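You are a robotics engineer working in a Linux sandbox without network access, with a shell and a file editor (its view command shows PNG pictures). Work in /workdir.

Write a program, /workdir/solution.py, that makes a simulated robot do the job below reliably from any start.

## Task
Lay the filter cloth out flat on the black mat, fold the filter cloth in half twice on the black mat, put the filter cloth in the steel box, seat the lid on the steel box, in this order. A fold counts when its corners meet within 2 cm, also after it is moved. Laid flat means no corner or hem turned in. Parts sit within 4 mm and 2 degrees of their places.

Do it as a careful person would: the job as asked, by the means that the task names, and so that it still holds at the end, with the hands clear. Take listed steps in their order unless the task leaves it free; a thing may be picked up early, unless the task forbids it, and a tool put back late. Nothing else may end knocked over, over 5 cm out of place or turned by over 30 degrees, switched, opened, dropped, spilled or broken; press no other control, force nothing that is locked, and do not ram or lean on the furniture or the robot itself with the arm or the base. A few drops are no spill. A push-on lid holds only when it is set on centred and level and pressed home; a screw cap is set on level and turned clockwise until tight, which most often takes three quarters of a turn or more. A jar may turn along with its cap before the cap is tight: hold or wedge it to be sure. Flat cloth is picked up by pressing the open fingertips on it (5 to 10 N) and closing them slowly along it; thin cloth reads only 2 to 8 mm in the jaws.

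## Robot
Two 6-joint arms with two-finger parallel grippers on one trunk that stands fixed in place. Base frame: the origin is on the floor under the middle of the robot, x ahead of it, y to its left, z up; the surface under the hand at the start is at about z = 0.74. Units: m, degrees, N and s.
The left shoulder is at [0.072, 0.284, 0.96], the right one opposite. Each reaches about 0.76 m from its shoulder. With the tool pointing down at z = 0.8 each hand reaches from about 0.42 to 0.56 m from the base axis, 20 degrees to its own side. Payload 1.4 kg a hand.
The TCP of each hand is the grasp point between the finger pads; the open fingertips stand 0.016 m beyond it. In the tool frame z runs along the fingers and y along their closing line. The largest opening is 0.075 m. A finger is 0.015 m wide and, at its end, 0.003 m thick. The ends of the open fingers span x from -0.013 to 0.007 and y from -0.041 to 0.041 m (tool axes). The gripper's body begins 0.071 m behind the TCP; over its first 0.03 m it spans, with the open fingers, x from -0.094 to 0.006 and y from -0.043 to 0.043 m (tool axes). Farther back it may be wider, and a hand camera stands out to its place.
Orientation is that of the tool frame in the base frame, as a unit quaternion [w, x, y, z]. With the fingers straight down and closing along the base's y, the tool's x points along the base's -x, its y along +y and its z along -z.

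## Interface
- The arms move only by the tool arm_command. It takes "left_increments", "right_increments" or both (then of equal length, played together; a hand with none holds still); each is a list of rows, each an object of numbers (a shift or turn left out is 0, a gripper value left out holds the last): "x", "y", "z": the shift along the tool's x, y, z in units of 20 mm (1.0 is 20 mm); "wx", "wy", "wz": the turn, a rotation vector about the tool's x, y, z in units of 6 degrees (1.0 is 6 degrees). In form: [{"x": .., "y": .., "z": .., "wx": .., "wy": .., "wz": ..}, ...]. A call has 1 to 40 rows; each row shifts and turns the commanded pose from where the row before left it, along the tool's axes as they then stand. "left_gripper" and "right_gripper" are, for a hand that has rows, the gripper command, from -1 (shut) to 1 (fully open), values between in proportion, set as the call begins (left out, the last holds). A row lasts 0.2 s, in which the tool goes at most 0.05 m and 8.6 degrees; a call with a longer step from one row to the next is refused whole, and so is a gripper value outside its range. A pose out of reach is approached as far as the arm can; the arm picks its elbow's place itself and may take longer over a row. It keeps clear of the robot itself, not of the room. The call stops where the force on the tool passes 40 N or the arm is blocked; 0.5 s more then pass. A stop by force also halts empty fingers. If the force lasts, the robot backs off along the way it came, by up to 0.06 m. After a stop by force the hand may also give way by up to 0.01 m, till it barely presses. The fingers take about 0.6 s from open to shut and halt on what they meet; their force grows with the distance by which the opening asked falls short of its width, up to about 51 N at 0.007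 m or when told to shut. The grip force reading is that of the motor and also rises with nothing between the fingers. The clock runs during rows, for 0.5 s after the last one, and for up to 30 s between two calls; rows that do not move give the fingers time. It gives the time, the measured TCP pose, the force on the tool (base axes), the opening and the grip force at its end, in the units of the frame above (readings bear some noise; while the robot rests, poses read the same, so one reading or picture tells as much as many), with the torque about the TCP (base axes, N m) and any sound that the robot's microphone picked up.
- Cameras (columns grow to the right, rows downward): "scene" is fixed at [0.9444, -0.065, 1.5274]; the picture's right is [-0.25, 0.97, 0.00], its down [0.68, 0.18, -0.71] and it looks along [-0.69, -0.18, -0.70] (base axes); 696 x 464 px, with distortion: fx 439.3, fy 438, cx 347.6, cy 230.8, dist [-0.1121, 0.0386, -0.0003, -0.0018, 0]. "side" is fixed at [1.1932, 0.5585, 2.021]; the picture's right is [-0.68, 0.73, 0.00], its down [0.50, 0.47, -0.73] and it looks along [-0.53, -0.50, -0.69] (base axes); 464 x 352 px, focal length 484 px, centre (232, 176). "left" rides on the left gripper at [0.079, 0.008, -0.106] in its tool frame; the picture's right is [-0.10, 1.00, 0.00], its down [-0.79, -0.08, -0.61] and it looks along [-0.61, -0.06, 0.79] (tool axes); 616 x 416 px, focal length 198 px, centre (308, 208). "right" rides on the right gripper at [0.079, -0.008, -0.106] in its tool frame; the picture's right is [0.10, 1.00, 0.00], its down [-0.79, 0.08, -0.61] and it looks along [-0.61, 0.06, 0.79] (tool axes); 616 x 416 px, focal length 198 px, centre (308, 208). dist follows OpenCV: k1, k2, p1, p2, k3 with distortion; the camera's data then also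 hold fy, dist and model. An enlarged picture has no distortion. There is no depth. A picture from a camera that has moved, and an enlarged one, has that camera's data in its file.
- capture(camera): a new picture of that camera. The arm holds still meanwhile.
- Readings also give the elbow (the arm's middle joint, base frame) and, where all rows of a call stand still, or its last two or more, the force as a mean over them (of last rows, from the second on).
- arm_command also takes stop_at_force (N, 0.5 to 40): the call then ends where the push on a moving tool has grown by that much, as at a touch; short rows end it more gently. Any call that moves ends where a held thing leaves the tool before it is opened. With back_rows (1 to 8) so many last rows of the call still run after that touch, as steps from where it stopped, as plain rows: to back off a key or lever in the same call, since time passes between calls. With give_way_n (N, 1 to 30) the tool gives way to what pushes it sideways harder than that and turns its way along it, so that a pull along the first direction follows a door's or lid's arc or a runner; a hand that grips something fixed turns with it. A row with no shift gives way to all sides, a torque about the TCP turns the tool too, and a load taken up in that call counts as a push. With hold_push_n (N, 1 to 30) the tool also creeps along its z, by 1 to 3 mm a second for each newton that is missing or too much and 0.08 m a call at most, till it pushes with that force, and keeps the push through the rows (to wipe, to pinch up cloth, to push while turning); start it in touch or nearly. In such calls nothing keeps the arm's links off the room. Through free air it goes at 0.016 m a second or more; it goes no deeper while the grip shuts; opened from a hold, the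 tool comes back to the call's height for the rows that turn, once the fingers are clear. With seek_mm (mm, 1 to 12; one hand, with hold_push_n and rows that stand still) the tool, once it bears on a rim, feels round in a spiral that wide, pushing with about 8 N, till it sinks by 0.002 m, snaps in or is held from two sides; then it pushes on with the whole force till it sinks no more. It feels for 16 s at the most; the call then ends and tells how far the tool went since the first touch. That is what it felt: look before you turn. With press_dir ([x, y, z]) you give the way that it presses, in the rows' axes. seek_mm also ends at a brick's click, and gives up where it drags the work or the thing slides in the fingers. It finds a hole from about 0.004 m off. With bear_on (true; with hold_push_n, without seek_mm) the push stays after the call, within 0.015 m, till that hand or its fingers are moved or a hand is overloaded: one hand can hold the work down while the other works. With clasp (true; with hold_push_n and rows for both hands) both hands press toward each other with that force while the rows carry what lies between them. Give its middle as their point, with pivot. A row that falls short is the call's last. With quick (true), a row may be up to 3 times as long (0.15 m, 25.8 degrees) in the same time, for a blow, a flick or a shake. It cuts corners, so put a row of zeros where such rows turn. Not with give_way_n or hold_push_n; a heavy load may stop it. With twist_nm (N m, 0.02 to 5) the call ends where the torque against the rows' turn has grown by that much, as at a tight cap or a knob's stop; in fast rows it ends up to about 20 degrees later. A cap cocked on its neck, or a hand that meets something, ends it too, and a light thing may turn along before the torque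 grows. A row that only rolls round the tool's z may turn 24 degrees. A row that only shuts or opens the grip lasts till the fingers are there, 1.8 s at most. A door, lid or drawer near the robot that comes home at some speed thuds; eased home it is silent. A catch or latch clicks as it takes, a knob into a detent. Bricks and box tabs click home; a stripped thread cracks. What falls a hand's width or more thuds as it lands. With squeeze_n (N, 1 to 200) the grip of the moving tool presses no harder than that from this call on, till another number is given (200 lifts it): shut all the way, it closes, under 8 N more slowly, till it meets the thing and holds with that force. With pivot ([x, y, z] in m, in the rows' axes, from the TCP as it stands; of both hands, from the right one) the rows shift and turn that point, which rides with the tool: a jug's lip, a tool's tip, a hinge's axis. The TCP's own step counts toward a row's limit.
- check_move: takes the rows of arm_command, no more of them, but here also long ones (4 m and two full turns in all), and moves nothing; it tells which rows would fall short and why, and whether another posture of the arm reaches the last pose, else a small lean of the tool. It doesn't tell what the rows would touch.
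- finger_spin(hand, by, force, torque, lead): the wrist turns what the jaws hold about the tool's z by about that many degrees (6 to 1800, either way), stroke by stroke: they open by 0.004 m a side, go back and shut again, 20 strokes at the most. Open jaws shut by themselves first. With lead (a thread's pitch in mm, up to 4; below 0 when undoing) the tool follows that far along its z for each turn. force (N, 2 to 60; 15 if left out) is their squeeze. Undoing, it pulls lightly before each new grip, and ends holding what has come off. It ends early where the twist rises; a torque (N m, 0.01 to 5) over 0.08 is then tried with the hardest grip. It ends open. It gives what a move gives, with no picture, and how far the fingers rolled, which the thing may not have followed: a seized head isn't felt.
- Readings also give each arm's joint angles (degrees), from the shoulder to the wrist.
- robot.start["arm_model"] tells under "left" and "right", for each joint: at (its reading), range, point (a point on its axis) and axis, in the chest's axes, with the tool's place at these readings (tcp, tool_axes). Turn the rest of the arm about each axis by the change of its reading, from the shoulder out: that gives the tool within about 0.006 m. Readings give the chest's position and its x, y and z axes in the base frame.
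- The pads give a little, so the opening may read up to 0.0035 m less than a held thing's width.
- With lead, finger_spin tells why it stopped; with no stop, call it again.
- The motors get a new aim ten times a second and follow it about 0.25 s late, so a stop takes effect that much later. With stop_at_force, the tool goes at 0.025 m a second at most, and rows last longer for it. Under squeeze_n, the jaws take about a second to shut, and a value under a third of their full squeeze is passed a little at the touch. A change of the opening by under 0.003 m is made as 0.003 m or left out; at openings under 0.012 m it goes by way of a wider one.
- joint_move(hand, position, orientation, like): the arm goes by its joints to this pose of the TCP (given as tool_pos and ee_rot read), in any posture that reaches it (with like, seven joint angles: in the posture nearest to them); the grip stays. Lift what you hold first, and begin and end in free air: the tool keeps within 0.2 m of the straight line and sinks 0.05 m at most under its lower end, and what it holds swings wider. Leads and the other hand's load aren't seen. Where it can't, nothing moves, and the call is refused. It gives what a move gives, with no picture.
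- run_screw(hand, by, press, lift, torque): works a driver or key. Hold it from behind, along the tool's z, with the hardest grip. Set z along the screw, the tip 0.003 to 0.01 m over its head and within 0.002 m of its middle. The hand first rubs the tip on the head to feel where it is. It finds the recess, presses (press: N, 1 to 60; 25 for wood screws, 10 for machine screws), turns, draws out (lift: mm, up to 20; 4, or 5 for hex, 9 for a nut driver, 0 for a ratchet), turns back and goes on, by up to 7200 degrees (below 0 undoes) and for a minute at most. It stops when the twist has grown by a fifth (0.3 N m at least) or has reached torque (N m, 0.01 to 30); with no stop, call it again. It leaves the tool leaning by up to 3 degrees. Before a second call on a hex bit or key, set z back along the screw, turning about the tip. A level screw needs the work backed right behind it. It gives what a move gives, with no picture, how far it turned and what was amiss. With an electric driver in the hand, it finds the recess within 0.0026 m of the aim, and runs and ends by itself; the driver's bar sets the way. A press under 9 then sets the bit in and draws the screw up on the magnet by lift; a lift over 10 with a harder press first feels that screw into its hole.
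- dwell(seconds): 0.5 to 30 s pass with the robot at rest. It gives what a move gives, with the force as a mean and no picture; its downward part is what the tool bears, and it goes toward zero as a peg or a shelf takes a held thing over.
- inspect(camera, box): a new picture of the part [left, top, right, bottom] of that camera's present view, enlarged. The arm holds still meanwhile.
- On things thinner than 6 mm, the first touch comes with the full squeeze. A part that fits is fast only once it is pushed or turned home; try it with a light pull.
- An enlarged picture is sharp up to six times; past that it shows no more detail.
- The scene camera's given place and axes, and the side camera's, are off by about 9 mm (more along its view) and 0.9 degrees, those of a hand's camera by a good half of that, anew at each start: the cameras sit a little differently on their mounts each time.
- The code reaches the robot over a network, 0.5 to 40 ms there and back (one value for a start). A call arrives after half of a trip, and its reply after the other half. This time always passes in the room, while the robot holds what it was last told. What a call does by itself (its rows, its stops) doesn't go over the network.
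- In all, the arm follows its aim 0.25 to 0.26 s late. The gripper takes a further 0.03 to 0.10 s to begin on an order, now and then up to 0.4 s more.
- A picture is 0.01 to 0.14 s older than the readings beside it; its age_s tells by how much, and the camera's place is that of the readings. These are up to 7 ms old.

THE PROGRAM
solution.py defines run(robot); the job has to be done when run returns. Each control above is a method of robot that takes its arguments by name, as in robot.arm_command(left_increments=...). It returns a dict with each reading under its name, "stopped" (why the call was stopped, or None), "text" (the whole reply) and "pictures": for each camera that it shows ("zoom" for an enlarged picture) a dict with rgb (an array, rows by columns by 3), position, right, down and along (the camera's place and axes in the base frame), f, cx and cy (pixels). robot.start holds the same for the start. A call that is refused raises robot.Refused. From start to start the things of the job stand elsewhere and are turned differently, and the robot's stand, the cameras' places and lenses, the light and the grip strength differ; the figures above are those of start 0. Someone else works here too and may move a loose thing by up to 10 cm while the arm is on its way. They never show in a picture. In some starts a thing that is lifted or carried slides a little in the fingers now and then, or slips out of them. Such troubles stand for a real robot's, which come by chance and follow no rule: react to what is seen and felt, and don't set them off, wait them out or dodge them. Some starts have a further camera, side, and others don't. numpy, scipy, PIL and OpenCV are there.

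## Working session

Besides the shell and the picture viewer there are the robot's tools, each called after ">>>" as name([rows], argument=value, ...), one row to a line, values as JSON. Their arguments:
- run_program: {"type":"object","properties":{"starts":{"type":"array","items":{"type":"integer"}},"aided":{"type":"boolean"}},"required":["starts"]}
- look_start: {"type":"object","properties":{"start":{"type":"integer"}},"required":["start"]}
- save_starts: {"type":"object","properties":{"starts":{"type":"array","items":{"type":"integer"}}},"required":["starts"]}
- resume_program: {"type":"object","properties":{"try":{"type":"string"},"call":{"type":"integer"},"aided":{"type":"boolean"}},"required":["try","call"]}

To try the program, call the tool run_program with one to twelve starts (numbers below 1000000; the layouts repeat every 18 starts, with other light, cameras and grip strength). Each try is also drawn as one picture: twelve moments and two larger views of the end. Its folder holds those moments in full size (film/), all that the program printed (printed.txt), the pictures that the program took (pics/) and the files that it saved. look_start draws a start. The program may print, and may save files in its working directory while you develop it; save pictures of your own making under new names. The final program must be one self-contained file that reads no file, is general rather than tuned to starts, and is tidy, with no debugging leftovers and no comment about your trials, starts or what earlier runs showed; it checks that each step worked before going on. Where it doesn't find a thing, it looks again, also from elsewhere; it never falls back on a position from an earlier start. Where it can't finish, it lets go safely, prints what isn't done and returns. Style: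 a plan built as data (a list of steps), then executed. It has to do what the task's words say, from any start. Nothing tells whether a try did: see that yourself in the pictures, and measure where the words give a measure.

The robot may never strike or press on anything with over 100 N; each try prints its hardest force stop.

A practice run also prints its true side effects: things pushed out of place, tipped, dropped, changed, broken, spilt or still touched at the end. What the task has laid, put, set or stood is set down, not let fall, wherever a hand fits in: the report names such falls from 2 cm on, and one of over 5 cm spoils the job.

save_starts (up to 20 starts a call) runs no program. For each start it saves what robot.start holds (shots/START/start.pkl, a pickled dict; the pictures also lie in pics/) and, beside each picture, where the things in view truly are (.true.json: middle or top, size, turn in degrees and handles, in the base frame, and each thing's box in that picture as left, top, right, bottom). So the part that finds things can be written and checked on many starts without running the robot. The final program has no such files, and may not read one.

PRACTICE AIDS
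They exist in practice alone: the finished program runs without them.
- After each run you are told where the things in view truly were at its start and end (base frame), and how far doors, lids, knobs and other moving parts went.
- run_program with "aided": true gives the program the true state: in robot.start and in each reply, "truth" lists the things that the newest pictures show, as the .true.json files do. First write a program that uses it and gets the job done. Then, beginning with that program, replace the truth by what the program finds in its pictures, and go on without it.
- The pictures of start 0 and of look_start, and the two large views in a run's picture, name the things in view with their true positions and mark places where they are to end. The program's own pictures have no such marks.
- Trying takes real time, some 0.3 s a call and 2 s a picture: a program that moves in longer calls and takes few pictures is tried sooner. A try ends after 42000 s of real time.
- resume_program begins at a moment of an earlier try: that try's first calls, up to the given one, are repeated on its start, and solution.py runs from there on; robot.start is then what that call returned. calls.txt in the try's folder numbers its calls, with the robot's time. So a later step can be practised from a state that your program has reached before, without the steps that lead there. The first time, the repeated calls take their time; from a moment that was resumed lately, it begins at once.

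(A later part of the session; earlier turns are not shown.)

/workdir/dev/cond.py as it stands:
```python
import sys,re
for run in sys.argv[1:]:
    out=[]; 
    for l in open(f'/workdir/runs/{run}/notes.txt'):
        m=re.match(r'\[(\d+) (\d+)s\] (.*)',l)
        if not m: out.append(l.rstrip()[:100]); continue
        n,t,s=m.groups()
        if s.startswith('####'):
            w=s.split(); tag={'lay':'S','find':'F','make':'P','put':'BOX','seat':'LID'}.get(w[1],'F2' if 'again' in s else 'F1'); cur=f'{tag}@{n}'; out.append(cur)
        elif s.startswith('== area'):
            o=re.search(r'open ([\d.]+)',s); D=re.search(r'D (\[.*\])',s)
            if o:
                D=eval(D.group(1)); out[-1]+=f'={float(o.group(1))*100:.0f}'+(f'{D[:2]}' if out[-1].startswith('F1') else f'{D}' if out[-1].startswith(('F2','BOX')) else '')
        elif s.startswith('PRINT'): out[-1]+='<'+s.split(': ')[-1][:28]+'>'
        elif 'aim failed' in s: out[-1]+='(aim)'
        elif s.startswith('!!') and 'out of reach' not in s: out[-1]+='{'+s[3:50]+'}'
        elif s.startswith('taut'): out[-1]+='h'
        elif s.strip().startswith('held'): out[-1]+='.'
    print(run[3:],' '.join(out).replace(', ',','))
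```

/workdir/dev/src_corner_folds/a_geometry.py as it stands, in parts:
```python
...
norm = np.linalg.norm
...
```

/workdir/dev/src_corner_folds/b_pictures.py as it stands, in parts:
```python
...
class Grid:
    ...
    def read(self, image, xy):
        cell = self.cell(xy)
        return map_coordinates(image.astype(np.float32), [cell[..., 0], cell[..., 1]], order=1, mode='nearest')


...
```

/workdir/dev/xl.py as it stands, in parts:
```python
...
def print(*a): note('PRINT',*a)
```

```bash
cd /workdir && python3 dev/cond.py $(ls runs | grep ^020) ; for r in $(ls runs | grep -E '^02[14]'); do echo "--- $r"; awk '/#### fold the cloth in half 1/{f=1} f' runs/$r/notes.txt | grep -E 'press|hanging|laid|== area' | head -5 | cut -c1-260; done
```

```text
_start1 F@12=28 S@26.=38 S@45.h=92 S@71.h=99 S@98.h=99 S@124.h=100 S@150.h=100 S@176.h=99 F1@202.=51[15,23] F2@226.=26[7,12,13,28,31,34] BOX@255.=28[12,25,31,39,55,61] LID@280<the box is not where it was>=28 LID@307=28
_start10 F@12=27 S@26.=37 S@45.h=54 S@72.h=68 S@99.h=77 S@127.=33 S@146..{stopped in row 9 (right hand): the held thing l}.{stopped in row 14 (right hand): the arm was blo}=35 S@194=35 S@208...=36 S@261.h=73 S@288{stopped in row 14 (right hand): the arm was blo}=73 S@298.h=98 F1@325.=50[14,20]
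_start12 F@12=28 S@26.=42 S@45.h=80 S@71.h=94 S@96.h=99 F1@122..=50[9,19] F2@157.=28[5,39,40,42,45,78] BOX@183{stopped in row 11 (right hand): the force on th}.{stopped in row 10 (right hand): the force on th}.=28[5,39,40,42,45,79] BOX@226.{stopped in row 10 (right hand): the force on th}.=28[5,38,39,43,46,79] BOX@269{stopped in row 11 (right hand): the force on th}.=28[5,38,39,43,46,79] BOX@294{stopped in row 11 (right hand): the force on th}.{stopped in row 10 (right hand): the force on th}.=28[5,38,39,43,46,79]
_start13 F@12=25 S@26.=33 S@45.h=44 S@72.h=49 S@98.h=81 S@123.=56 S@142.h=71 S@167.h=98 S@194.h=98 F1@219.=52[18,23] F2@245.=28[22,35,53,182,194,211] BOX@271.=23[46,58,99,147,162,195] LID@296=23
_start14 F@12=29 S@26.=46 S@45.h=65 S@70.h=98 S@95{stopped in row 3 (left hand): the held thing le}...h=100 S@148..h=99 S@190..h=98 F1@226.=50[14,20] F2@249.=27[7,23,28,184,187,209] BOX@276{stopped in row 4 (right hand): the held thing l}...<the folded cloth cannot be t>=28[7,25,31,181,186,210]
_start17 F@12=29 S@26.=42 S@45.=35 S@64.h=59 S@90.h=99 F1@116...<the corners cannot be taken>=98[294,301] S@162.h=99 S@187...=98 S@231.h=99 F1@256.=53[21,28] F2@282.=29[24,27,41,139,151,158] BOX@308.=21[36,39,67,68,74,89]
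_start2 F@12=27 S@26.=33 S@45.h=71 S@71..h=100 F1@107{stopped in row 3 (left hand): the held thing le}..=52[16,45] F2@145.<a corner was lost on the way>=26[22,49,62,63,98,104] S@176.=21 S@195..=25 S@225.=20 S@244.=23 S@263.=43 S@282.h=70
_start3 F@12=27 P@26<the lid is out of reach>=27 P@33<the lid is out of reach>=27 P@40<the lid is out of reach>=27 P@47<the lid is out of reach>=27
_start4 F@12=27 S@26.=45 S@45.h=37 S@70.h=82 S@95.h=100 F1@123..=54[22,38] F2@163.=30[35,52,56,138,160,173] BOX@190.=33[71,137,147,156,200,278] S@215{stopped in row 3 (right hand): the force on the}..=26 S@247.=27 S@269.h=60
_start5 F@12=29 S@26.=47 S@48.h=67 S@74.h=98 S@99.{stopped in row 5 (right hand): the force on the}.{stopped in row 8 (right hand): the held thing l}.=93 S@152.h=99 S@182...=98 S@230.h=99 F1@255...<the corners cannot be taken>=99[315,315] F1@301...<the corners cannot be taken>=96[293,301]
_start7 F@12=30 S@26.=30 S@45.h=60 S@70.h=80 S@97.h=81 S@122.=41 S@141.h=50 S@169.h=98 F1@194.=52[9,24] S@220.h=51 S@244.=33 S@263.h=57 S@289.h=97
_start8 F@12=28 S@26.=45 S@45.h=87 S@72.h=87 S@97.h=98 F1@127..=51[10,27] S@166.=24 S@185.=26 S@204.=27 S@223.=38 S@242.h=79 S@269.h=98 F1@295..=50[14,23]
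--- 021_start1
[114 144s] press l [ 30. 198.] in -89 face 1 tilt 0 z-3 off -1,1 F6 | press r [  34. -125.] in 91 face 1 tilt 0 z0 off -1,0 F9 |
[123 155s]    hanging tips z [182, 155] span 0.286 w [22, 22] corners(fwd,left,z) [[-37, 164, 62], [8, 173, 64], [-49, -136, 1], [9, -127, 49]] D [46, 76, 295, 300, 307, 320]
[131 162s]    laid tips z [17, 11] span 0.280 w [22, 20] corners(fwd,left,z) [[103, 147, 1], [128, 161, 1], [120, -152, 3], [133, -152, 1]] D [13, 28, 300, 301, 313, 313]
[143 168s] == area 0.0407 open 0.450 top 0.767 [[178, 1, 1], [171, -10, 2], [-86, 169, 1], [-89, 141, 1]] D [13, 28, 301, 301, 313, 313]
[153 172s] == area 0.0420 open 0.450 top 0.767 [[178, 1, 1], [171, -10, 2], [-86, 169, 1], [-89, 141, 1]] D [13, 28, 301, 301, 313, 313]
--- 021_start10
--- 021_start12
[108 135s] press l [-34. 189.] in 2 face -88 tilt 0 z-2 off -1,0 F10 | press r [ -23. -136.] in -178 face -88 tilt 0 z-3 off -1,0 F10 |
[116 145s]    hanging tips z [180, 174] span 0.303 w [22, 22] corners(fwd,left,z) [[1, 170, 30], [18, 159, 32], [-3, -148, 30], [6, -160, 35]] D [16, 21, 308, 318, 319, 330]
[119 150s]    laid tips z [12, 4] span 0.300 w [22, 22] corners(fwd,left,z) [[148, 160, 5], [150, 164, 1], [143, -161, 18], [144, -154, 9]] D [6, 11, 314, 318, 321, 325]
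[128 156s] == area 0.0506 open 0.500 top 0.760 [[-126, 181, 1], [137, 2, 9], [142, -2, 18], [-124, 177, 5]] D [6, 11, 314, 318, 321, 325]
[151 178s] press l [20. 89.] in -124 face -34 tilt 2 z1 off -2,9 F2 | press r [-75. -43.] in 56 face -34 tilt 0 z-1 off -1,2 F7 |
--- 021_start13
[116 137s] press l [-32. 181.] in -90 face 0 tilt 0 z1 off 0,-1 F10 | press r [ -34. -141.] in 90 face 0 tilt 0 z-1 off 1,2 F7 |
[124 147s]    hanging tips z [178, 164] span 0.288 w [24, 18] corners(fwd,left,z) [[-40, 173, 43], [23, 169, 68], [-34, -136, 27], [-11, -146, 46]] D [32, 68, 309, 312, 317, 320]
[127 152s]    laid tips z [12, 13] span 0.281 w [21, 18] corners(fwd,left,z) [[128, 161, 1], [134, 157, 1], [93, -133, 1], [100, -159, 11]] D [8, 28, 294, 297, 318, 322]
[136 159s] == area 0.0418 open 0.440 top 0.774 [[-132, 161, 1], [97, -28, 1], [122, -36, 11], [-124, 164, 1]] D [9, 28, 293, 297, 317, 322]
[156 181s] press l [19. 80.] in -125 face -35 tilt 6 z5 off -2,7 F9 | press r [-73. -40.] in 55 face -35 tilt 0 z-1 off -4,-1 F8 |
--- 021_start14
[117 147s] press l [  4. 206.] in 3 face -87 tilt 0 z-2 off -0,-1 F10 | press r [  24. -115.] in -177 face -87 tilt 0 z-1 off -1,2 F11 |
[125 157s]    hanging tips z [179, 174] span 0.299 w [24, 18] corners(fwd,left,z) [[-9, 148, 44], [-9, 159, 33], [-14, -164, 41], [3, -150, 33]] D [15, 23, 299, 310, 312, 323]
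[128 162s]    laid tips z [9, 11] span 0.296 w [24, 18] corners(fwd,left,z) [[137, 149, 3], [149, 152, 3], [142, -170, 1], [144, -166, 2]] D [5, 12, 315, 318, 320, 322]
[137 169s] == area 0.0510 open 0.500 top 0.757 [[194, -7, 1], [-76, 164, 3], [-72, 175, 3], [191, -3, 2]] D [5, 12, 315, 318, 320, 322]
[150 182s] press l [61. 94.] in -123 face -33 tilt 6 z2 off 2,0 F1 | press r [-27. -41.] in 57 face -33 tilt 0 z1 off -1,-1 F9 |
--- 021_start15
[109 136s] press l [-13. 183.] in -91 face -1 tilt 0 z-2 off -1,-0 F7 | press r [ -18. -137.] in 89 face -1 tilt 0 z-1 off -1,0 F7 |
[117 146s]    hanging tips z [178, 173] span 0.283 w [22, 22] corners(fwd,left,z) [[-24, 171, 59], [27, 169, 64], [-36, -146, 23], [8, -155, 51]] D [51, 53, 320, 324, 324, 327]
[120 150s]    laid tips z [12, 7] span 0.278 w [22, 22] corners(fwd,left,z) [[91, 160, 2], [120, 168, 5], [112, -143, 1], [151, -156, 3]] D [31, 41, 305, 312, 322, 326]
[129 162s] == area 0.0443 open 0.450 top 0.782 [[112, -18, 1], [144, 7, 3], [-143, 161, 6], [-153, 132, 2]] D [31, 41, 305, 312, 322, 326]
[152 183s] press l [ 8. 97.] in -120 face -30 tilt 4 z1 off 0,-1 F9 | press r [-67. -40.] in 60 face -30 tilt 0 z-1 off -0,1 F6 |
--- 021_start17
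[116 139s] press l [-25. 178.] in -0 face -90 tilt 0 z-1 off -1,0 F10 | press r [ -27. -142.] in 180 face 90 tilt 0 z-1 off -0,0 F11 |
[133 156s] press r [ -26. -142.] in 180 face 90 tilt 0 z-0 off 0,1 F11 |
[140 165s]    hanging tips z [179, 169] span 0.297 w [17, 23] corners(fwd,left,z) [[-6, 167, 28], [29, 158, 36], [3, -148, 28], [18, -160, 27]] D [19, 38, 308, 316, 319, 328]
[143 171s]    laid tips z [12, 7] span 0.292 w [17, 23] corners(fwd,left,z) [[148, 157, 3], [150, 161, 1], [141, -166, 1], [143, -168, 10]] D [4, 9, 323, 326, 327, 329]
[153 180s] == area 0.0506 open 0.500 top 0.757 [[-121, 180, 1], [146, -8, 1], [149, -8, 10], [-119, 177, 3]] D [4, 9, 323, 326, 327, 329]
--- 021_start2
[127 159s] press l [-55. 177.] in 2 face -88 tilt 0 z-1 off 0,0 F12 | press r [ -42. -147.] in -178 face -88 tilt 0 z-1 off 0,1 F14 |
[135 170s]    hanging tips z [173, 175] span 0.298 w [24, 24] corners(fwd,left,z) [[-13, 148, 32], [7, 161, 25], [-23, -163, 28], [16, -160, 32]] D [24, 40, 309, 312, 320, 325]
[138 174s]    laid tips z [12, 7] span 0.298 w [24, 24] corners(fwd,left,z) [[146, 163, 13], [148, 156, 1], [146, -158, 11], [149, -164, 1]] D [12, 14, 315, 320, 322, 327]
[147 181s] == area 0.0509 open 0.510 top 0.755 [[-129, 179, 13], [-122, 177, 1], [149, 7, 1], [143, 7, 11]] D [12, 14, 315, 320, 322, 327]
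[155 190s] press l [10. 97.] in -122 face -32 tilt 16 z5 off -1,1 F4 | press r [-73. -41.] in 58 face -32 tilt 0 z1 off -2,1 F10 |
--- 021_start4
[126 155s] press l [-64. 194.] in -88 face 2 tilt 0 z-4 off 0,-1 F3 | press r [ -54. -130.] in 92 face 2 tilt 0 z-1 off -0,2 F8 |
[135 166s]    hanging tips z [182, 167] span 0.286 w [23, 20] corners(fwd,left,z) [[-28, 177, 60], [-2, 160, 65], [-19, -139, 11], [-6, -146, 64]] D [32, 55, 304, 306, 320, 324]
[138 170s]    laid tips z [14, 8] span 0.278 w [23, 20] corners(fwd,left,z) [[109, 169, 4], [141, 156, 1], [112, -160, 1], [137, -153, 1]] D [26, 34, 308, 317, 323, 328]
[147 182s] == area 0.0467 open 0.480 top 0.766 [[131, 3, 1], [-153, 156, 5], [-124, 174, 1], [123, -22, 2]] D [26, 34, 307, 315, 323, 328]
[171 206s] press l [16. 91.] in -123 face -33 tilt 14 z2 off -2,1 F4 | press r [-74. -39.] in 57 face -33 tilt 0 z-1 off -1,-1 F8 |
--- 021_start5
[111 140s] press l [-53. 187.] in 1 face -89 tilt 0 z-1 off 2,1 F13 | press r [ -45. -138.] in -179 face -89 tilt 0 z-1 off -3,1 F11 |
[131 164s] == area 0.0326 open 0.350 top 0.792 [[166, -31, 21], [155, -22, 1], [-58, 192, 1], [-30, 210, 2]] D [25, 33, 297, 302, 311, 317]
--- 021_start7
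[116 139s] press l [ 19. 188.] in -90 face -0 tilt 0 z-1 off 4,-1 F7 | press r [  17. -133.] in 90 face -0 tilt 0 z-1 off 2,-1 F8 |
[124 149s]    hanging tips z [178, 163] span 0.280 w [23, 23] corners(fwd,left,z) [[-14, 166, 55], [2, 168, 59], [-40, -145, 8], [18, -150, 51]] D [17, 72, 315, 318, 319, 320]
[127 154s]    laid tips z [13, 12] span 0.271 w [23, 23] corners(fwd,left,z) [[106, 157, 3], [134, 163, 1], [110, -160, 4], [120, -165, 1]] D [11, 29, 317, 322, 324, 328]
[136 161s] == area 0.0444 open 0.460 top 0.775 [[167, -16, 1], [-111, 145, 4], [-101, 172, 1], [158, -22, 4]] D [11, 29, 317, 321, 324, 327]
[152 178s] press l [39. 91.] in -122 face -32 tilt 0 z0 off -0,-1 F9 | press r [-38. -37.] in 58 face -32 tilt 0 z-0 off -1,1 F9 |
--- 021_start8
[173 219s] press l [-49. 197.] in 2 face -88 tilt 0 z-2 off -0,-0 F10 | press r [ -32. -129.] in -178 face -88 tilt 0 z-3 off -0,-1 F11 |
[181 229s]    hanging tips z [174, 181] span 0.302 w [23, 19] corners(fwd,left,z) [[-7, 149, 27], [5, 158, 26], [-4, -168, 44], [15, -161, 45]] D [15, 21, 312, 318, 319, 326]
[184 234s]    laid tips z [13, 3] span 0.293 w [23, 19] corners(fwd,left,z) [[150, 148, 6], [150, 161, 3], [134, -173, 1], [136, -154, 20]] D [14, 27, 302, 316, 321, 335]
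[193 241s] == area 0.0492 open 0.510 top 0.762 [[145, -22, 1], [-109, 175, 5], [-120, 183, 3], [130, -9, 20]] D [14, 27, 302, 316, 321, 335]
[216 262s] press l [20. 92.] in -123 face -33 tilt 0 z4 off -1,-3 F7 | press r [-72. -42.] in 57 face -33 tilt 0 z-2 off -1,2 F6 |
--- 024_start1
--- 024_start10
[146 179s] press l [ 13. 188.] in -0 face -90 tilt 0 z0 off 1,0 F10 | press r [  11. -133.] in 180 face 90 tilt 0 z-1 off -0,-1 F11 |
[155 190s]    hanging tips z [177, 154] span 0.299 w [18, 61] corners(fwd,left,z) [[-16, 172, 38], [16, 171, 31], [-21, -149, 6], [24, -148, 17]] D [32, 46, 319, 323, 323, 324]
[158 195s]    laid tips z [12, 21] span 0.283 w [18, 60] corners(fwd,left,z) [[129, 147, 2], [150, 162, 6], [121, -173, 9], [125, -163, 8]] D [11, 26, 310, 320, 325, 336]
[167 203s] == area 0.0445 open 0.450 top 0.777 [[166, 13, 6], [158, 19, 7], [-128, 175, 7], [-124, 149, 2]] D [10, 27, 311, 320, 326, 336]
[178 221s] TRIAL off0 press12 open30 inset16(14) tilt30 z4.4 F16 w20/20 pic177 hem [[6, 6], [5, 7], [36, 2], [16, 7]] closed [-1, -17, 0, 15] lifted [-1, -35, 2, 33]
--- 024_start12
[146 184s] press l [-32. 199.] in 3 face -87 tilt 0 z-2 off 2,1 F10 | press r [ -17. -126.] in -177 face -87 tilt 0 z-2 off -1,2 F9 |
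[163 201s] press r [ -16. -126.] in -177 face -87 tilt 0 z-3 off -0,-1 F9 |
[170 210s]    hanging tips z [177, 171] span 0.300 w [22, 18] corners(fwd,left,z) [[-16, 154, 38], [4, 166, 29], [-22, -157, 22], [2, -149, 37]] D [25, 29, 303, 311, 315, 324]
[173 214s]    laid tips z [13, 7] span 0.299 w [22, 18] corners(fwd,left,z) [[136, 144, 1], [150, 162, 5], [134, -155, 10], [144, -168, 1]] D [19, 23, 299, 312, 317, 330]
[182 221s] == area 0.0513 open 0.500 top 0.753 [[151, 20, 1], [-134, 148, 1], [-144, 168, 5], [135, 17, 10]] D [19, 23, 299, 312, 317, 330]
--- 024_start13
[115 141s] press l [-30. 197.] in 0 face -90 tilt 0 z0 off -1,0 F11 | press r [ -28. -125.] in -180 face -90 tilt 0 z-3 off -2,-0 F12 |
[132 158s] press r [ -27. -117.] in -180 face -90 tilt 0 z-3 off -1,-1 F11 |
[139 167s]    hanging tips z [177, 165] span 0.295 w [21, 24] corners(fwd,left,z) [[-9, 162, 34], [14, 160, 45], [5, -156, 25], [7, -150, 15]] D [11, 25, 312, 313, 317, 318]
[142 171s]    laid tips z [11, 8] span 0.292 w [21, 24] corners(fwd,left,z) [[143, 149, 18], [144, 154, 7], [146, -167, 2], [147, -165, 1]] D [2, 12, 315, 316, 319, 321]
[151 178s] == area 0.0502 open 0.500 top 0.760 [[-137, 161, 7], [152, 24, 1], [152, 22, 2], [-133, 156, 18]] D [2, 13, 315, 315, 320, 321]
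--- 024_start14
--- 024_start15
[109 138s] press l [-20. 189.] in 0 face -90 tilt 0 z-3 off 0,1 F10 | press r [ -18. -133.] in -180 face -90 tilt 0 z-3 off -4,-0 F11 |
[118 149s]    hanging tips z [178, 169] span 0.297 w [20, 24] corners(fwd,left,z) [[-35, 142, 45], [5, 164, 29], [-7, -163, 24], [19, -156, 30]] D [28, 49, 303, 307, 320, 328]
[121 154s]    laid tips z [13, 2] span 0.293 w [18, 24] corners(fwd,left,z) [[127, 145, 1], [150, 160, 5], [145, -164, 7], [148, -170, 3]] D [7, 27, 310, 316, 324, 329]
[130 160s] == area 0.0492 open 0.500 top 0.758 [[156, 24, 3], [150, 24, 7], [-140, 168, 5], [-137, 141, 1]] D [7, 27, 310, 316, 324, 329]
[143 178s] TRIAL off0 press5 open30 inset5(2) tilt42 z-0.3 F9 w2/0 pic142 hem [[0, 3], [2, 7], [26, 1], [3, 5]] closed [0, 0, 0, 0] lifted [0, 0, 0, 0]
--- 024_start17
--- 024_start2
[143 185s] press l [-61. 186.] in 2 face -88 tilt 0 z0 off -0,-0 F13 | press r [ -51. -135.] in -178 face -88 tilt 0 z-1 off -1,2 F10 |
[152 196s]    hanging tips z [178, 184] span 0.295 w [64, 16] corners(fwd,left,z) [[-9, 164, 29], [17, 153, 29], [1, -153, 27], [6, -169, 34]] D [18, 28, 307, 318, 322, 333]
[155 200s]    laid tips z [14, 8] span 0.295 w [64, 16] corners(fwd,left,z) [[151, 160, 2], [151, 154, 5], [131, -155, 8], [145, -170, 9]] D [6, 20, 310, 315, 324, 330]
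[164 207s] == area 0.0491 open 0.500 top 0.760 [[-141, 168, 2], [-136, 167, 5], [156, 25, 9], [136, 19, 8]] D [6, 21, 310, 315, 325, 330]
[184 227s] press l [ 14. 100.] in -115 face -25 tilt 16 z4 off -1,-4 F9 | press r [-57. -39.] in 155 face 65 tilt 28 z3 off -3,0 F12 |
--- 024_start4
[116 152s] press l [-70. 173.] in -1 face -91 tilt 0 z-1 off 1,1 F12 | press r [ -75. -147.] in 179 face -91 tilt 0 z-3 off 1,1 F10 |
[137 173s] press r [ -75. -147.] in 179 face -91 tilt 0 z-3 off -2,-1 F10 |
[153 190s] press r [ -73. -146.] in 179 face -91 tilt 0 z-4 off -2,0 F11 |
[160 200s]    hanging tips z [178, 168] span 0.300 w [18, 23] corners(fwd,left,z) [[-11, 166, 29], [19, 160, 35], [-12, -150, 27], [1, -157, 28]] D [14, 31, 311, 316, 318, 323]
[163 204s]    laid tips z [12, 14] span 0.303 w [18, 23] corners(fwd,left,z) [[144, 159, 14], [148, 161, 1], [141, -164, 1], [143, -160, 1]] D [5, 14, 319, 321, 324, 325]
--- 024_start5
--- 024_start7
[136 171s] press l [ 22. 157.] in -4 face -94 tilt 0 z-0 off 1,-1 F10 | press r [  -0. -162.] in 176 face 86 tilt 0 z-1 off 0,1 F11 |
[154 188s] press r [   1. -161.] in 176 face 86 tilt 0 z-2 off 3,-1 F12 |
[170 204s] press r [   1. -160.] in 176 face 86 tilt 0 z-2 off -2,1 F10 |
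[178 215s]    hanging tips z [179, 170] span 0.295 w [17, 21] corners(fwd,left,z) [[-10, 163, 32], [-9, 170, 31], [-39, -155, 34], [34, -143, 30]] D [7, 74, 308, 315, 319, 326]
[181 220s]    laid tips z [12, 6] span 0.293 w [17, 21] corners(fwd,left,z) [[148, 162, 3], [150, 158, 1], [120, -153, 18], [133, -155, 26]] D [5, 15, 313, 314, 317, 319]
--- 024_start8
[172 215s] press l [-37. 178.] in 0 face -90 tilt 0 z-3 off -1,-1 F10 | press r [ -37. -149.] in -180 face -90 tilt 0 z-3 off -0,-1 F10 |
[180 226s]    hanging tips z [175, 166] span 0.302 w [19, 23] corners(fwd,left,z) [[-9, 168, 30], [6, 166, 31], [0, -157, 29], [1, -155, 18]] D [11, 14, 321, 323, 324, 325]
[183 230s]    laid tips z [11, 3] span 0.300 w [19, 23] corners(fwd,left,z) [[148, 163, 6], [149, 162, 2], [144, -162, 2], [147, -160, 1]] D [4, 4, 322, 323, 324, 325]
[192 237s] == area 0.0514 open 0.510 top 0.754 [[146, 19, 2], [-143, 167, 6], [-142, 167, 2], [146, 23, 1]] D [4, 4, 322, 323, 324, 325]
[205 249s] press l [  6. 100.] in -118 face -28 tilt 0 z-1 off 1,1 F9 | press r [-74. -41.] in 152 face 62 tilt 28 z1 off -3,1 F11 |
```

```bash
cd /workdir && python3 - <<'E'
import pickle
D=pickle.load(open('runs/024_start8/log.pkl','rb'))
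print([t for t in D['start']['truth'] if t['name']=='filter cloth'])
E
ls runs/024_start8 runs/024_start8/film; cat runs/024_start8/printed.txt | tail -30 | cut -c1-300; grep -n wipe_off -A16 dev/src_corner_folds/g_cloth_hands.py
```

```text
[{'name': 'filter cloth', 'centre': [0.433, 0.312, 0.757], 'corners': [[0.479, 0.2, 0.743], [0.528, 0.361, 0.744], [0.386, 0.384, 0.744], [0.328, 0.275, 0.743]], 'top_z': 0.791, 'own_corners': [[0.473, 0.395, 0.742], [0.509, 0.26, 0.744], [0.479, 0.2, 0.743], [0.339, 0.329, 0.741]], 'lies_open': 0.28}]
runs/024_start8:
calls.txt
film
film.png
log.pkl
notes.txt
pics
printed.txt
solution.py

runs/024_start8/film:
00_0s.png
01_22s.png
02_41s.png
03_58s.png
04_83s.png
05_104s.png
06_137s.png
07_163s.png
08_194s.png
09_230s.png
10_276s.png
11_317s.png
183:def wipe_off(rig, ways, opening=0.013):
184-    """Open the fingers a little and draw each hand off its corner the way that the corner points."""
185-    rig.grip(dict.fromkeys(ways, opening), rows=2)
186-    routes = {}
187-    for hand, way in ways.items():
188-        tip, axes = hand.pose()
189-        routes[hand] = [hand.reach(tip + np.r_[out * way, up], axes, hand.q) for out, up in ((0.028, 0.003), (0.036, 0.045))]
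190-    rig.line(routes, speed=0.08)
191-
192-
193-def pinch_anywhere(rig, outline):
194-    """Pinch the cloth up where it is deepest and a hand gets at it; that hand, or None."""
195-    depth = cv2.distanceTransform(np.uint8(outline.mask), cv2.DIST_L2, 3)[::12, ::12]
196-    cells = np.argwhere(depth > 8)
197-    for xy in TABLE_GRID.place(12 * cells[np.argsort(-depth[tuple(cells.T)])])[:80]:
198-        hand = min(rig.hands, key=lambda hand: norm(xy - hand.foot[:2]))
199-        low, high = (upright(hand, at(xy, height), hand.outward(xy)) for height in (0.002, 0.12))
```

```bash
cd /workdir && cat > dev/an40.py <<'E'
import re,glob,numpy as np
for run in sorted(glob.glob('/workdir/runs/02[014]_*')):
    L=open(run+'/notes.txt').read().split('####')
    out=[]
    for blk in L:
        if not blk.startswith(' lay'): continue
        m=re.search(r'== area [\d.]+ open ([\d.]+) top [\d.]+ (\[\[.*?\]\])',blk)
        if not m: continue
        C=np.array(eval(m.group(2))); o=float(m.group(1))
        t=re.search(r'taut ([\d.]+) flips \[(.*?)\]',blk)
        kind='H' if t else 'T'
        fl=''.join('F' if 'True' in x else 'n' for x in t.group(2).split(',')) if t else ''
        # near corners first
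        k=np.argsort(C[:,0]); 
        S=[int(np.linalg.norm(C[i,:2]-C[(i+1)%4,:2])) for i in range(4)]
        out.append(f"{kind}{fl}{o*100:.0f} z{C[k[:2],2].tolist()}{C[k[2:],2].tolist()}"+(f" s{S}" if o>.9 else ''))
    print(run[-11:].lstrip('/s'),' | '.join(out).replace(', ',','))
E
python3 dev/an40.py
```

```text
020_start1 T38 z[16,1][16,1] | Hnn92 z[24,5][1,6] s[318,298,293,325] | HFF99 z[3,9][11,1] s[311,309,313,310] | Hnn99 z[8,9][1,11] s[312,311,321,317] | HFF100 z[5,12][2,1] s[317,309,318,321] | HFF100 z[3,7][7,1] s[317,314,315,314] | HFF99 z[4,9][5,1] s[323,311,318,321]
020_start10 T37 z[1,0][7,1] | Hnn54 z[21,1][18,6] | Hnn68 z[10,19][1,14] | Hnn77 z[1,6][-1,16] | T33 z[29,30][13,1] | T35 z[20,26][12,1] | T35 z[20,26][12,1] | T36 z[12,25][12,1] | HFn73 z[12,1][12,8] | T73 z[12,1][12,8] | Hnn98 z[1,6][13,9] s[317,312,310,317]
020_start12 T42 z[12,1][1,1] | Hnn80 z[1,1][-1,9] | HFF94 z[1,5][1,19] s[311,289,269,269] | HFF99 z[1,2][3,4] s[328,323,314,323]
020_start13 T33 z[4,3][2,7] | Hnn44 z[33,19][4,1] | Hnn49 z[5,18][7,1] | HFF81 z[3,1][1,15] | T56 z[16,3][1,1] | Hnn71 z[1,1][1,12] | HFF98 z[1,6][17,5] s[320,292,313,309] | Hnn98 z[1,4][17,6] s[317,308,310,313]
020_start14 T46 z[7,3][1,2] | HFn65 z[6,2][2,1] | HFF98 z[2,11][8,1] s[311,312,323,312] | HFF100 z[1,7][7,3] s[310,315,317,313] | HFF99 z[9,3][2,1] s[311,313,318,319] | HFF98 z[1,7][8,7] s[315,315,313,312]
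020_start17 T42 z[24,14][20,3] | T35 z[17,1][1,1] | Hnn59 z[7,1][8,1] | HFF99 z[1,1][1,1] s[321,321,311,302] | Hnn99 z[2,1][1,1] s[318,310,319,304] | T98 z[2,1][1,1] s[317,315,305,301] | Hnn99 z[2,1][1,1] s[313,312,321,308]
020_start2 T33 z[1,1][7,1] | HFn71 z[2,3][8,1] | HFF100 z[1,4][1,1] s[322,323,321,318] | T21 z[4,11][25,1] | T25 z[1,5][9,2] | T20 z[18,3][8,5] | T23 z[4,14][24,5] | T43 z[20,2][3,9] | Hnn70 z[10,7][1,1]
020_start3 
020_start4 T45 z[21,1][1,1] | HnF37 z[16,6][6,5] | HFn82 z[10,3][1,18] | HFF100 z[13,1][1,1] s[319,325,328,316] | T26 z[21,13][1,10] | T27 z[-1,2][8,9] | HFF60 z[18,1][9,9]
020_start5 T47 z[9,4][1,4] | HFn67 z[1,1][1,2] | HFF98 z[9,8][1,1] s[320,306,318,318] | T93 z[9,8][2,1] s[269,307,310,310] | Hnn99 z[3,1][1,2] s[317,317,320,312] | T98 z[3,1][1,1] s[305,318,315,309] | Hnn99 z[3,1][1,1] s[319,316,315,316]
020_start7 T30 z[0,1][1,2] | HFn60 z[8,30][1,1] | HFF80 z[8,8][21,6] | Hnn81 z[10,3][17,5] | T41 z[9,1][1,11] | Hnn50 z[8,24][2,6] | HFF98 z[1,4][15,2] s[308,303,313,323] | HFF51 z[10,21][12,2] | T33 z[-1,1][1,1] | Hnn57 z[1,-1][5,1] | HFF97 z[8,13][1,1] s[307,290,304,316]
020_start8 T45 z[22,1][1,1] | Hnn87 z[3,1][2,18] | Hnn87 z[2,1][1,18] | HFF98 z[1,1][1,5] s[317,322,325,311] | T24 z[10,1][1,1] | T26 z[2,25][6,5] | T27 z[3,14][10,1] | T38 z[11,1][5,13] | Hnn79 z[1,22][11,12] | HFF98 z[1,2][1,14] s[313,313,319,313]
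021_start1 T38 z[21,1][1,32] | HFn68 z[5,1][6,1] | HFF99 z[1,11][1,1] s[322,308,311,307]
021_start10 T41 z[13,11][1,6] | Hnn53 z[4,1][9,4] | HFF98 z[1,13][3,6] s[298,325,319,321] | T98 z[1,13][3,6] s[298,325,319,321] | Hnn92 z[13,1][3,6] s[290,299,323,305] | T92 z[13,1][3,6] s[290,299,323,305] | T39 z[11,1][1,9]
021_start12 T38 z[34,2][21,1] | HFF79 z[-1,0][1,3] | Hnn100 z[1,1][4,13] s[317,314,320,325]
021_start13 T42 z[1,1][1,1] | Hnn76 z[1,1][-1,2] | HFF98 z[2,16][1,7] s[300,305,314,318]
021_start14 T44 z[16,1][13,1] | Hnn54 z[5,1][2,26] | HFF98 z[5,10][-1,1] s[310,308,314,319]
021_start15 T36 z[1,21][1,1] | HFF48 z[1,5][4,3] | HFF98 z[1,1][3,9] s[324,321,318,322]
021_start17 T33 z[1,18][2,9] | Hnn55 z[1,6][5,1] | HFF99 z[1,8][2,1] s[313,314,323,324]
021_start2 T35 z[-1,1][1,7] | HFn60 z[17,1][1,1] | HFF99 z[9,10][6,9] s[309,312,321,318]
021_start4 T34 z[14,1][1,1] | Hnn51 z[3,1][3,11] | HFF100 z[-1,1][1,1] s[319,324,319,321]
021_start5 T42 z[15,1][1,10] | HFn80 z[1,7][-1,10] | HFF97 z[14,9][13,1] s[306,300,316,314]
021_start7 T54 z[6,4][1,1] | Hnn67 z[11,1][1,3] | HFF99 z[4,2][1,2] s[316,322,317,324]
021_start8 T41 z[20,8][1,1] | Hnn53 z[2,1][3,5] | HFF99 z[8,9][18,1] s[311,313,313,312] | Hnn100 z[11,3][0,18] s[312,319,317,315] | Hnn100 z[6,5][0,18] s[315,322,317,315]
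024_start1 T29 z[28,0][11,3] | T35 z[24,25][19,4] | T38 z[2,6][2,1] | HFn39 z[23,1][1,13] | HFF90 z[11,29][1,1]
024_start10 T33 z[21,1][13,1] | Hnn35 z[17,1][16,1] | HFF70 z[12,6][12,11] | HFF100 z[1,1][7,4] s[327,317,319,322]
024_start12 T43 z[-1,10][2,5] | HFF48 z[11,10][1,1] | HnF95 z[12,7][1,5] s[314,315,299,315] | HFF100 z[9,1][1,9] s[311,312,314,317]
024_start13 T31 z[1,7][2,1] | Hnn77 z[9,1][-1,4] | HFF97 z[1,14][1,1] s[308,325,311,316]
024_start14 T41 z[23,1][1,1] | HFn67 z[1,1][11,4] | T67 z[1,1][9,1] | Hnn91 z[1,1][-1,1] s[304,305,234,306]
024_start15 T38 z[17,10][1,1] | HFF68 z[3,6][12,1] | HFF99 z[1,17][5,1] s[324,317,315,312]
024_start17 T38 z[1,13][5,6] | HnF35 z[7,1][1,3] | HnF31 z[1,7][2,3] | HFF52 z[-1,8][2,3] | T37 z[13,1][1,2]
024_start2 T34 z[-1,2][1,4] | HFn55 z[8,9][2,5] | HFF52 z[-1,1][1,1] | Hnn98 z[1,1][2,8] s[321,317,314,319]
024_start4 T34 z[16,1][1,1] | HFF97 z[24,18][1,7] s[321,311,282,311] | Hnn98 z[9,10][1,7] s[310,319,317,323]
024_start5 T36 z[13,3][1,2] | Hnn51 z[10,1][8,10] | Hnn51 z[9,12][1,12] | Hnn52 z[7,13][1,12] | T34 z[8,1][5,9]
024_start7 T37 z[6,1][1,1] | Hnn78 z[1,4][1,23] | Hnn86 z[2,1][1,23] | HFF97 z[1,1][11,1] s[320,321,310,317]
024_start8 T41 z[17,18][1,4] | Hnn49 z[-1,9][15,5] | HFF96 z[5,1][9,5] s[315,317,323,318] | HFF99 z[1,2][1,3] s[320,322,322,320]
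```

```bash
cd /workdir && for r in 1 12 13 14 17 2 4; do echo "--- $r"; awk '/#### fold the cloth in half again/{f=1} f' runs/020_start$r/notes.txt | grep -E 'press|held|swept|folded|down|== area|####' | head -12 | cut -c1-250; done; cat dev/sh2.py
```

```text
--- 1
[226 301s] #### fold the cloth in half again 1
[232 317s] press l [ 42. 187.] in -138 face -48 tilt 12 z1 off -0,-2 F9 | press r [-119.  194.] in -44 face 46 tilt 36 z6 off -1,-3 F8 |
[233 320s]   swept w25 lag 7 z1.2 w25 lag 10 z5.6
[236 321s]    held l w25 z12 pinch 29 tool [[88, -83, -3], [88, -90, -2]] r w25 z12 pinch 26 tool [[1, -3, -4], [5, -2, -9]]
[243 337s] folded [-5, 1, -1] [7, 4, 4] goals [32, -141] [-126, -131] tips [17, -128] [-108, -116] lean [0.44, -0.72] [-0.32, -0.67]
[245 337s]    down l w25 z13 pinch 29 tool [[101, 81, -3], [103, 85, -6]] r w25 z18 pinch 26 tool [[1, 0, -5], [4, 1, -9]]
[255 351s] == area 0.0239 open 0.260 top 0.770 [[-117, -128, 5], [-129, -129, 6], [-127, -133, 11], [-106, -153, 1]] D [7, 12, 13, 28, 31, 34]
[255 351s] #### put the cloth in the box 1
[260 361s] press r [-128. -133.] in 42 face -48 tilt 0 z3 off -3,1 F15 |
[261 364s]   swept w25 lag 23 z0.1
[263 366s]    held r w25 z11 pinch 21 tool [[-5, 2, 2], [2, 1, -6], [-10, 1, 0], [-34, -17, 5]]
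[280 385s] == area 0.0181 open 0.280 top 0.790 [[-141, -370, 6], [-172, -372, 6], [-178, -382, 4], [-117, -375, 4]] D [12, 25, 31, 39, 55, 61]
--- 12
[157 209s] #### fold the cloth in half again 1
[163 224s] press l [-23. 193.] in -131 face -41 tilt 12 z-1 off 0,-5 F6 | press r [-185.  208.] in -32 face 58 tilt 36 z3 off -1,-3 F8 |
[164 227s]   swept w24 lag 8 z0.3 w18 lag 10 z3.4
[167 228s]    held l w24 z10 pinch 28 tool [[108, -64, 3], [98, -82, -8]] r w18 z10 pinch 26 tool [[3, -2, -12], [-1, 7, 11]]
[172 238s] folded [-1, -1, 0] [0, 0, 0] goals [-26, -131] [-181, -131] tips [-39, -122] [-170, -119] lean [0.2, -0.88] [-0.67, -0.7]
[174 238s]    down l w24 z14 pinch 28 tool [[74, 111, 8], [99, 84, 34]] r w14 z14 pinch 26 tool [[1, -1, -14], [17, 0, 4]]
[183 250s] == area 0.0265 open 0.280 top 0.776 [[-178, -129, 1], [-173, -131, 1], [-158, -95, 6], [-166, -172, 1]] D [5, 39, 40, 42, 45, 78]
[183 250s] #### put the cloth in the box 1
[191 264s] press r [-170. -174.] in 45 face -45 tilt 20 z3 off -3,2 F17 |
[192 267s]   swept w0 lag 51 z-0.8
[194 269s]    held r w0 z13 pinch -7 tool [[2, 8, 14], [36, 33, 7], [40, 30, 4], [52, 68, 4]]
[205 282s] press r [-170. -174.] in 45 face -45 tilt 20 z4 off -2,0 F23 |
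--- 13
[245 327s] #### fold the cloth in half again 1
[251 340s] press l [-39. 194.] in -135 face -45 tilt 12 z-1 off 1,-4 F10 | press r [-197.  197.] in -30 face 60 tilt 36 z4 off -2,-5 F8 |
[252 343s]   swept w27 lag 6 z1.1 w18 lag 9 z4.2
[255 344s]    held l w27 z10 pinch 30 tool [[85, -80, -4], [100, -77, 6]] r w18 z8 pinch 27 tool [[-5, -3, -4], [-1, 13, 6]]
[260 355s] folded [0, 0, 3] [4, 1, 3] goals [-42, -131] [-185, -131] tips [-53, -120] [-170, -118] lean [0.26, -0.86] [-0.77, -0.62]
[262 355s]    down l w27 z17 pinch 30 tool [[93, 67, 5], [-62, 92, -63]] r w18 z17 pinch 27 tool [[-10, 1, -6], [13, 14, -7]]
[271 363s] == area 0.0269 open 0.280 top 0.778 [[-187, -135, 1], [-189, -117, 13], [-177, -168, 8], [-49, 0, 17]] D [22, 35, 53, 182, 194, 211]
[271 363s] #### put the cloth in the box 1
[276 374s] press r [-27.  11.] in -131 face -41 tilt 20 z5 off 3,-1 F10 |
[277 377s]   swept w30 lag 11 z3.7
[279 378s]    held r w30 z15 pinch 33 tool [[0, 2, -15], [55, -159, 34], [49, -169, 54], [19, -185, 64]]
[296 400s] == area 0.0200 open 0.230 top 0.789 [[-175, -344, 16], [-130, -347, 27], [-78, -364, 9], [-17, -231, 27]] D [46, 58, 99, 147, 162, 195]
--- 14
[249 349s] #### fold the cloth in half again 1
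[255 366s] press l [  7. 180.] in -132 face -42 tilt 12 z-0 off 1,-4 F8 | press r [-144.  158.] in -18 face 72 tilt 24 z3 off -2,-4 F11 |
[256 369s]   swept w24 lag 7 z1.1 w18 lag 11 z2.8
[259 370s]    held l w24 z11 pinch 29 tool [[82, -66, 2], [80, -91, 8]] r w18 z10 pinch 25 tool [[-1, 10, 0], [-24, 3, 12]]
[265 386s] folded [1, -2, 0] [-4, 0, -1] goals [22, -147] [-133, -152] tips [11, -138] [-128, -139] lean [0.38, -0.75] [-0.45, -0.87]
[267 386s]    down l w24 z14 pinch 29 tool [[-42, 70, -85], [102, 73, 16]] r w18 z13 pinch 25 tool [[-4, -3, 1], [-8, -9, 8]]
[276 398s] == area 0.0265 open 0.270 top 0.770 [[-126, -148, 1], [-126, -144, 7], [-136, -169, 1], [9, -20, 22]] D [7, 23, 28, 184, 187, 209]
[276 398s] #### put the cloth in the box 1
[281 408s] press r [-134. -170.] in 47 face -43 tilt 8 z5 off 3,2 F15 |
[282 411s]   swept w0 lag 35 z-1.1
[283 413s] !! stopped in row 4 (right hand): the held thing left the tool; the commanded pose is now the measured one
[284 413s]    held r w0 z12 pinch 9 tool [[-3, -11, 9], [5, 12, 15], [8, 17, 13], [-1, 195, 51]]
--- 17
[282 374s] #### fold the cloth in half again 1
[288 388s] press l [-42. 197.] in -131 face -41 tilt 12 z-2 off 2,-3 F7 | press r [-200.  177.] in -27 face 63 tilt 36 z5 off 2,-3 F7 |
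[289 391s]   swept w25 lag 4 z0.4 w27 lag 12 z4.3
[292 392s]    held l w25 z11 pinch 32 tool [[76, -86, 0], [93, -67, 7]] r w27 z9 pinch 24 tool [[-3, -2, -4], [-13, 12, 16]]
[297 404s] folded [-5, 0, -1] [-1, -2, -1] goals [-22, -126] [-163, -135] tips [-39, -115] [-153, -125] lean [0.08, -0.93] [-0.78, -0.62]
[299 404s]    down l w25 z13 pinch 32 tool [[-20, 102, -16], [97, 57, 12]] r w27 z13 pinch 24 tool [[-11, -2, -10], [17, -10, -6]]
[308 411s] == area 0.0285 open 0.290 top 0.770 [[-186, -136, 12], [-165, -137, 1], [-87, -22, 7], [-157, -163, 1]] D [24, 27, 41, 139, 151, 158]
[308 411s] #### put the cloth in the box 1
[313 422s] press r [-206.  -14.] in 49 face -41 tilt 0 z3 off -4,-1 F13 |
[314 425s]   swept w19 lag 29 z-1.3
[316 426s]    held r w19 z8 pinch 15 tool [[-93, 61, 20], [-85, -83, -27], [-110, -73, -16], [-124, -83, -20]]
[333 445s] == area 0.0151 open 0.210 top 0.824 [[-199, -173, 1], [-153, -123, 1], [-136, -209, 14], [-167, -188, 5]] D [36, 39, 67, 68, 74, 89]
--- 2
[145 194s] #### fold the cloth in half again 1
[151 208s] press l [-242.  -88.] in 33 face -57 tilt 24 z1 off -0,8 F8 | press r [ -73. -127.] in 131 face 41 tilt 12 z1 off 0,4 F10 |
[152 212s]   swept w20 lag 9 z0.8 w24 lag 9 z1.5
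[155 213s]    held l w20 z11 pinch 27 tool [[-3, -14, -3], [-40, -17, 24]] r w24 z11 pinch 27 tool [[95, 61, 5], [89, 106, 6]]
[176 235s] == area 0.0247 open 0.260 top 0.776 [[-218, 203, 11], [-164, 171, 17], [-173, 110, 23], [-198, 202, 1]] D [22, 49, 62, 63, 98, 104]
[176 235s] #### lay the cloth out flat 4
[181 244s] press l [-240.   72.] in 43 face -47 tilt 0 z-1 off -0,2 F10 |
[182 246s]   swept w32 lag 4 z0.3
[184 247s]    held l w32 z7 pinch 28 tool [[-22, 46, -7]]
[195 266s] == area 0.0176 open 0.210 top 0.783 [[-131, 143, 11], [-139, 87, 4], [4, 190, 1], [-9, 115, 25]] D [57, 80, 126, 135, 143, 176]
[195 266s] #### lay the cloth out flat 5
[200 275s] press l [  5. 190.] in -149 face -59 tilt 6 z2 off 1,-2 F6 |
--- 4
[163 224s] #### fold the cloth in half again 1
[169 239s] press l [-245. -113.] in 27 face -63 tilt 36 z-0 off -1,7 F7 | press r [ -67. -123.] in 132 face 42 tilt 12 z-0 off 2,6 F5 |
[170 242s]   swept w20 lag 7 z-0.2 w22 lag 6 z-0.0
[173 243s]    held l w20 z8 pinch 29 tool [[-15, 5, -10], [-14, 3, 14]] r w22 z12 pinch 30 tool [[92, 77, 6], [87, 95, -10]]
[179 256s] folded [-1, -1, 0] [-7, -2, -2] goals [-202, 206] [-36, 193] tips [-192, 193] [-55, 180] lean [-0.87, -0.45] [0.28, -0.85]
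[181 256s]    down l w20 z14 pinch 29 tool [[18, 9, -14], [-22, -4, -13]] r w22 z12 pinch 30 tool [[-10, -82, -42], [98, -55, 39]]
[190 265s] == area 0.0300 open 0.300 top 0.770 [[-91, 100, 15], [-169, 213, -1], [-217, 199, 13], [-186, 244, -1]] D [35, 52, 56, 138, 160, 173]
[190 265s] #### put the cloth in the box 1
[195 274s] press r [-189.  243.] in -51 face 39 tilt 20 z3 off 1,-3 F11 |
[196 278s]   swept w20 lag 3 z0.6
[198 279s]    held r w20 z12 pinch 41 tool [[-2, -1, 5], [4, -5, 9], [42, 26, -22], [26, -125, 34]]
[215 301s] == area 0.0383 open 0.330 top 0.802 [[36, -270, 0], [-188, -105, 7], [-94, -230, 12], [-162, -249, 15]] D [71, 137, 147, 156, 200, 278]
# sh2.py cols w run:n ... raw pictures from several runs
exec(open('/workdir/dev/load.py').read())
cols,w=int(sys.argv[1]),int(sys.argv[2]); ims=[]; L={}
for a in sys.argv[3:]:
    run,ns=a.split(':'); G=L.setdefault(run,Log(run))
    for n in map(int,ns.split(',')):
        p=next(iter(G.by[n]['reply']['pictures'].values())); im=cv2.imdecode(np.frombuffer(p['rgb'],np.uint8),1)[:,:,::-1].copy()
        im=cv2.resize(im,(w,int(w*im.shape[0]/im.shape[1])),interpolation=cv2.INTER_AREA)
        cv2.putText(im,f"{run[4:]} {n} {G.by[n]['args']['camera']}",(4,16),0,.55,(0,255,255),2); ims.append(im)
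sheet(ims,cols)
```

```bash
cd /workdir && python3 dev/sh2.py 4 440 020_start1:234,235,244,245 020_start12:165,166,173,174 020_start1:251,252,261,262 && python3 -c "
import pickle
D=pickle.load(open('runs/024_start8/log.pkl','rb'))
print([(e['n'],e['name'],e['args'].get('camera')) for e in D['log'] if 178<=e['n']<=194])"
```

```text
Traceback (most recent call last):
  File "/workdir/dev/sh2.py", line 7, in <module>
    p=next(iter(G.by[n]['reply']['pictures'].values())); im=cv2.imdecode(np.frombuffer(p['rgb'],np.uint8),1)[:,:,::-1].copy()
StopIteration
```

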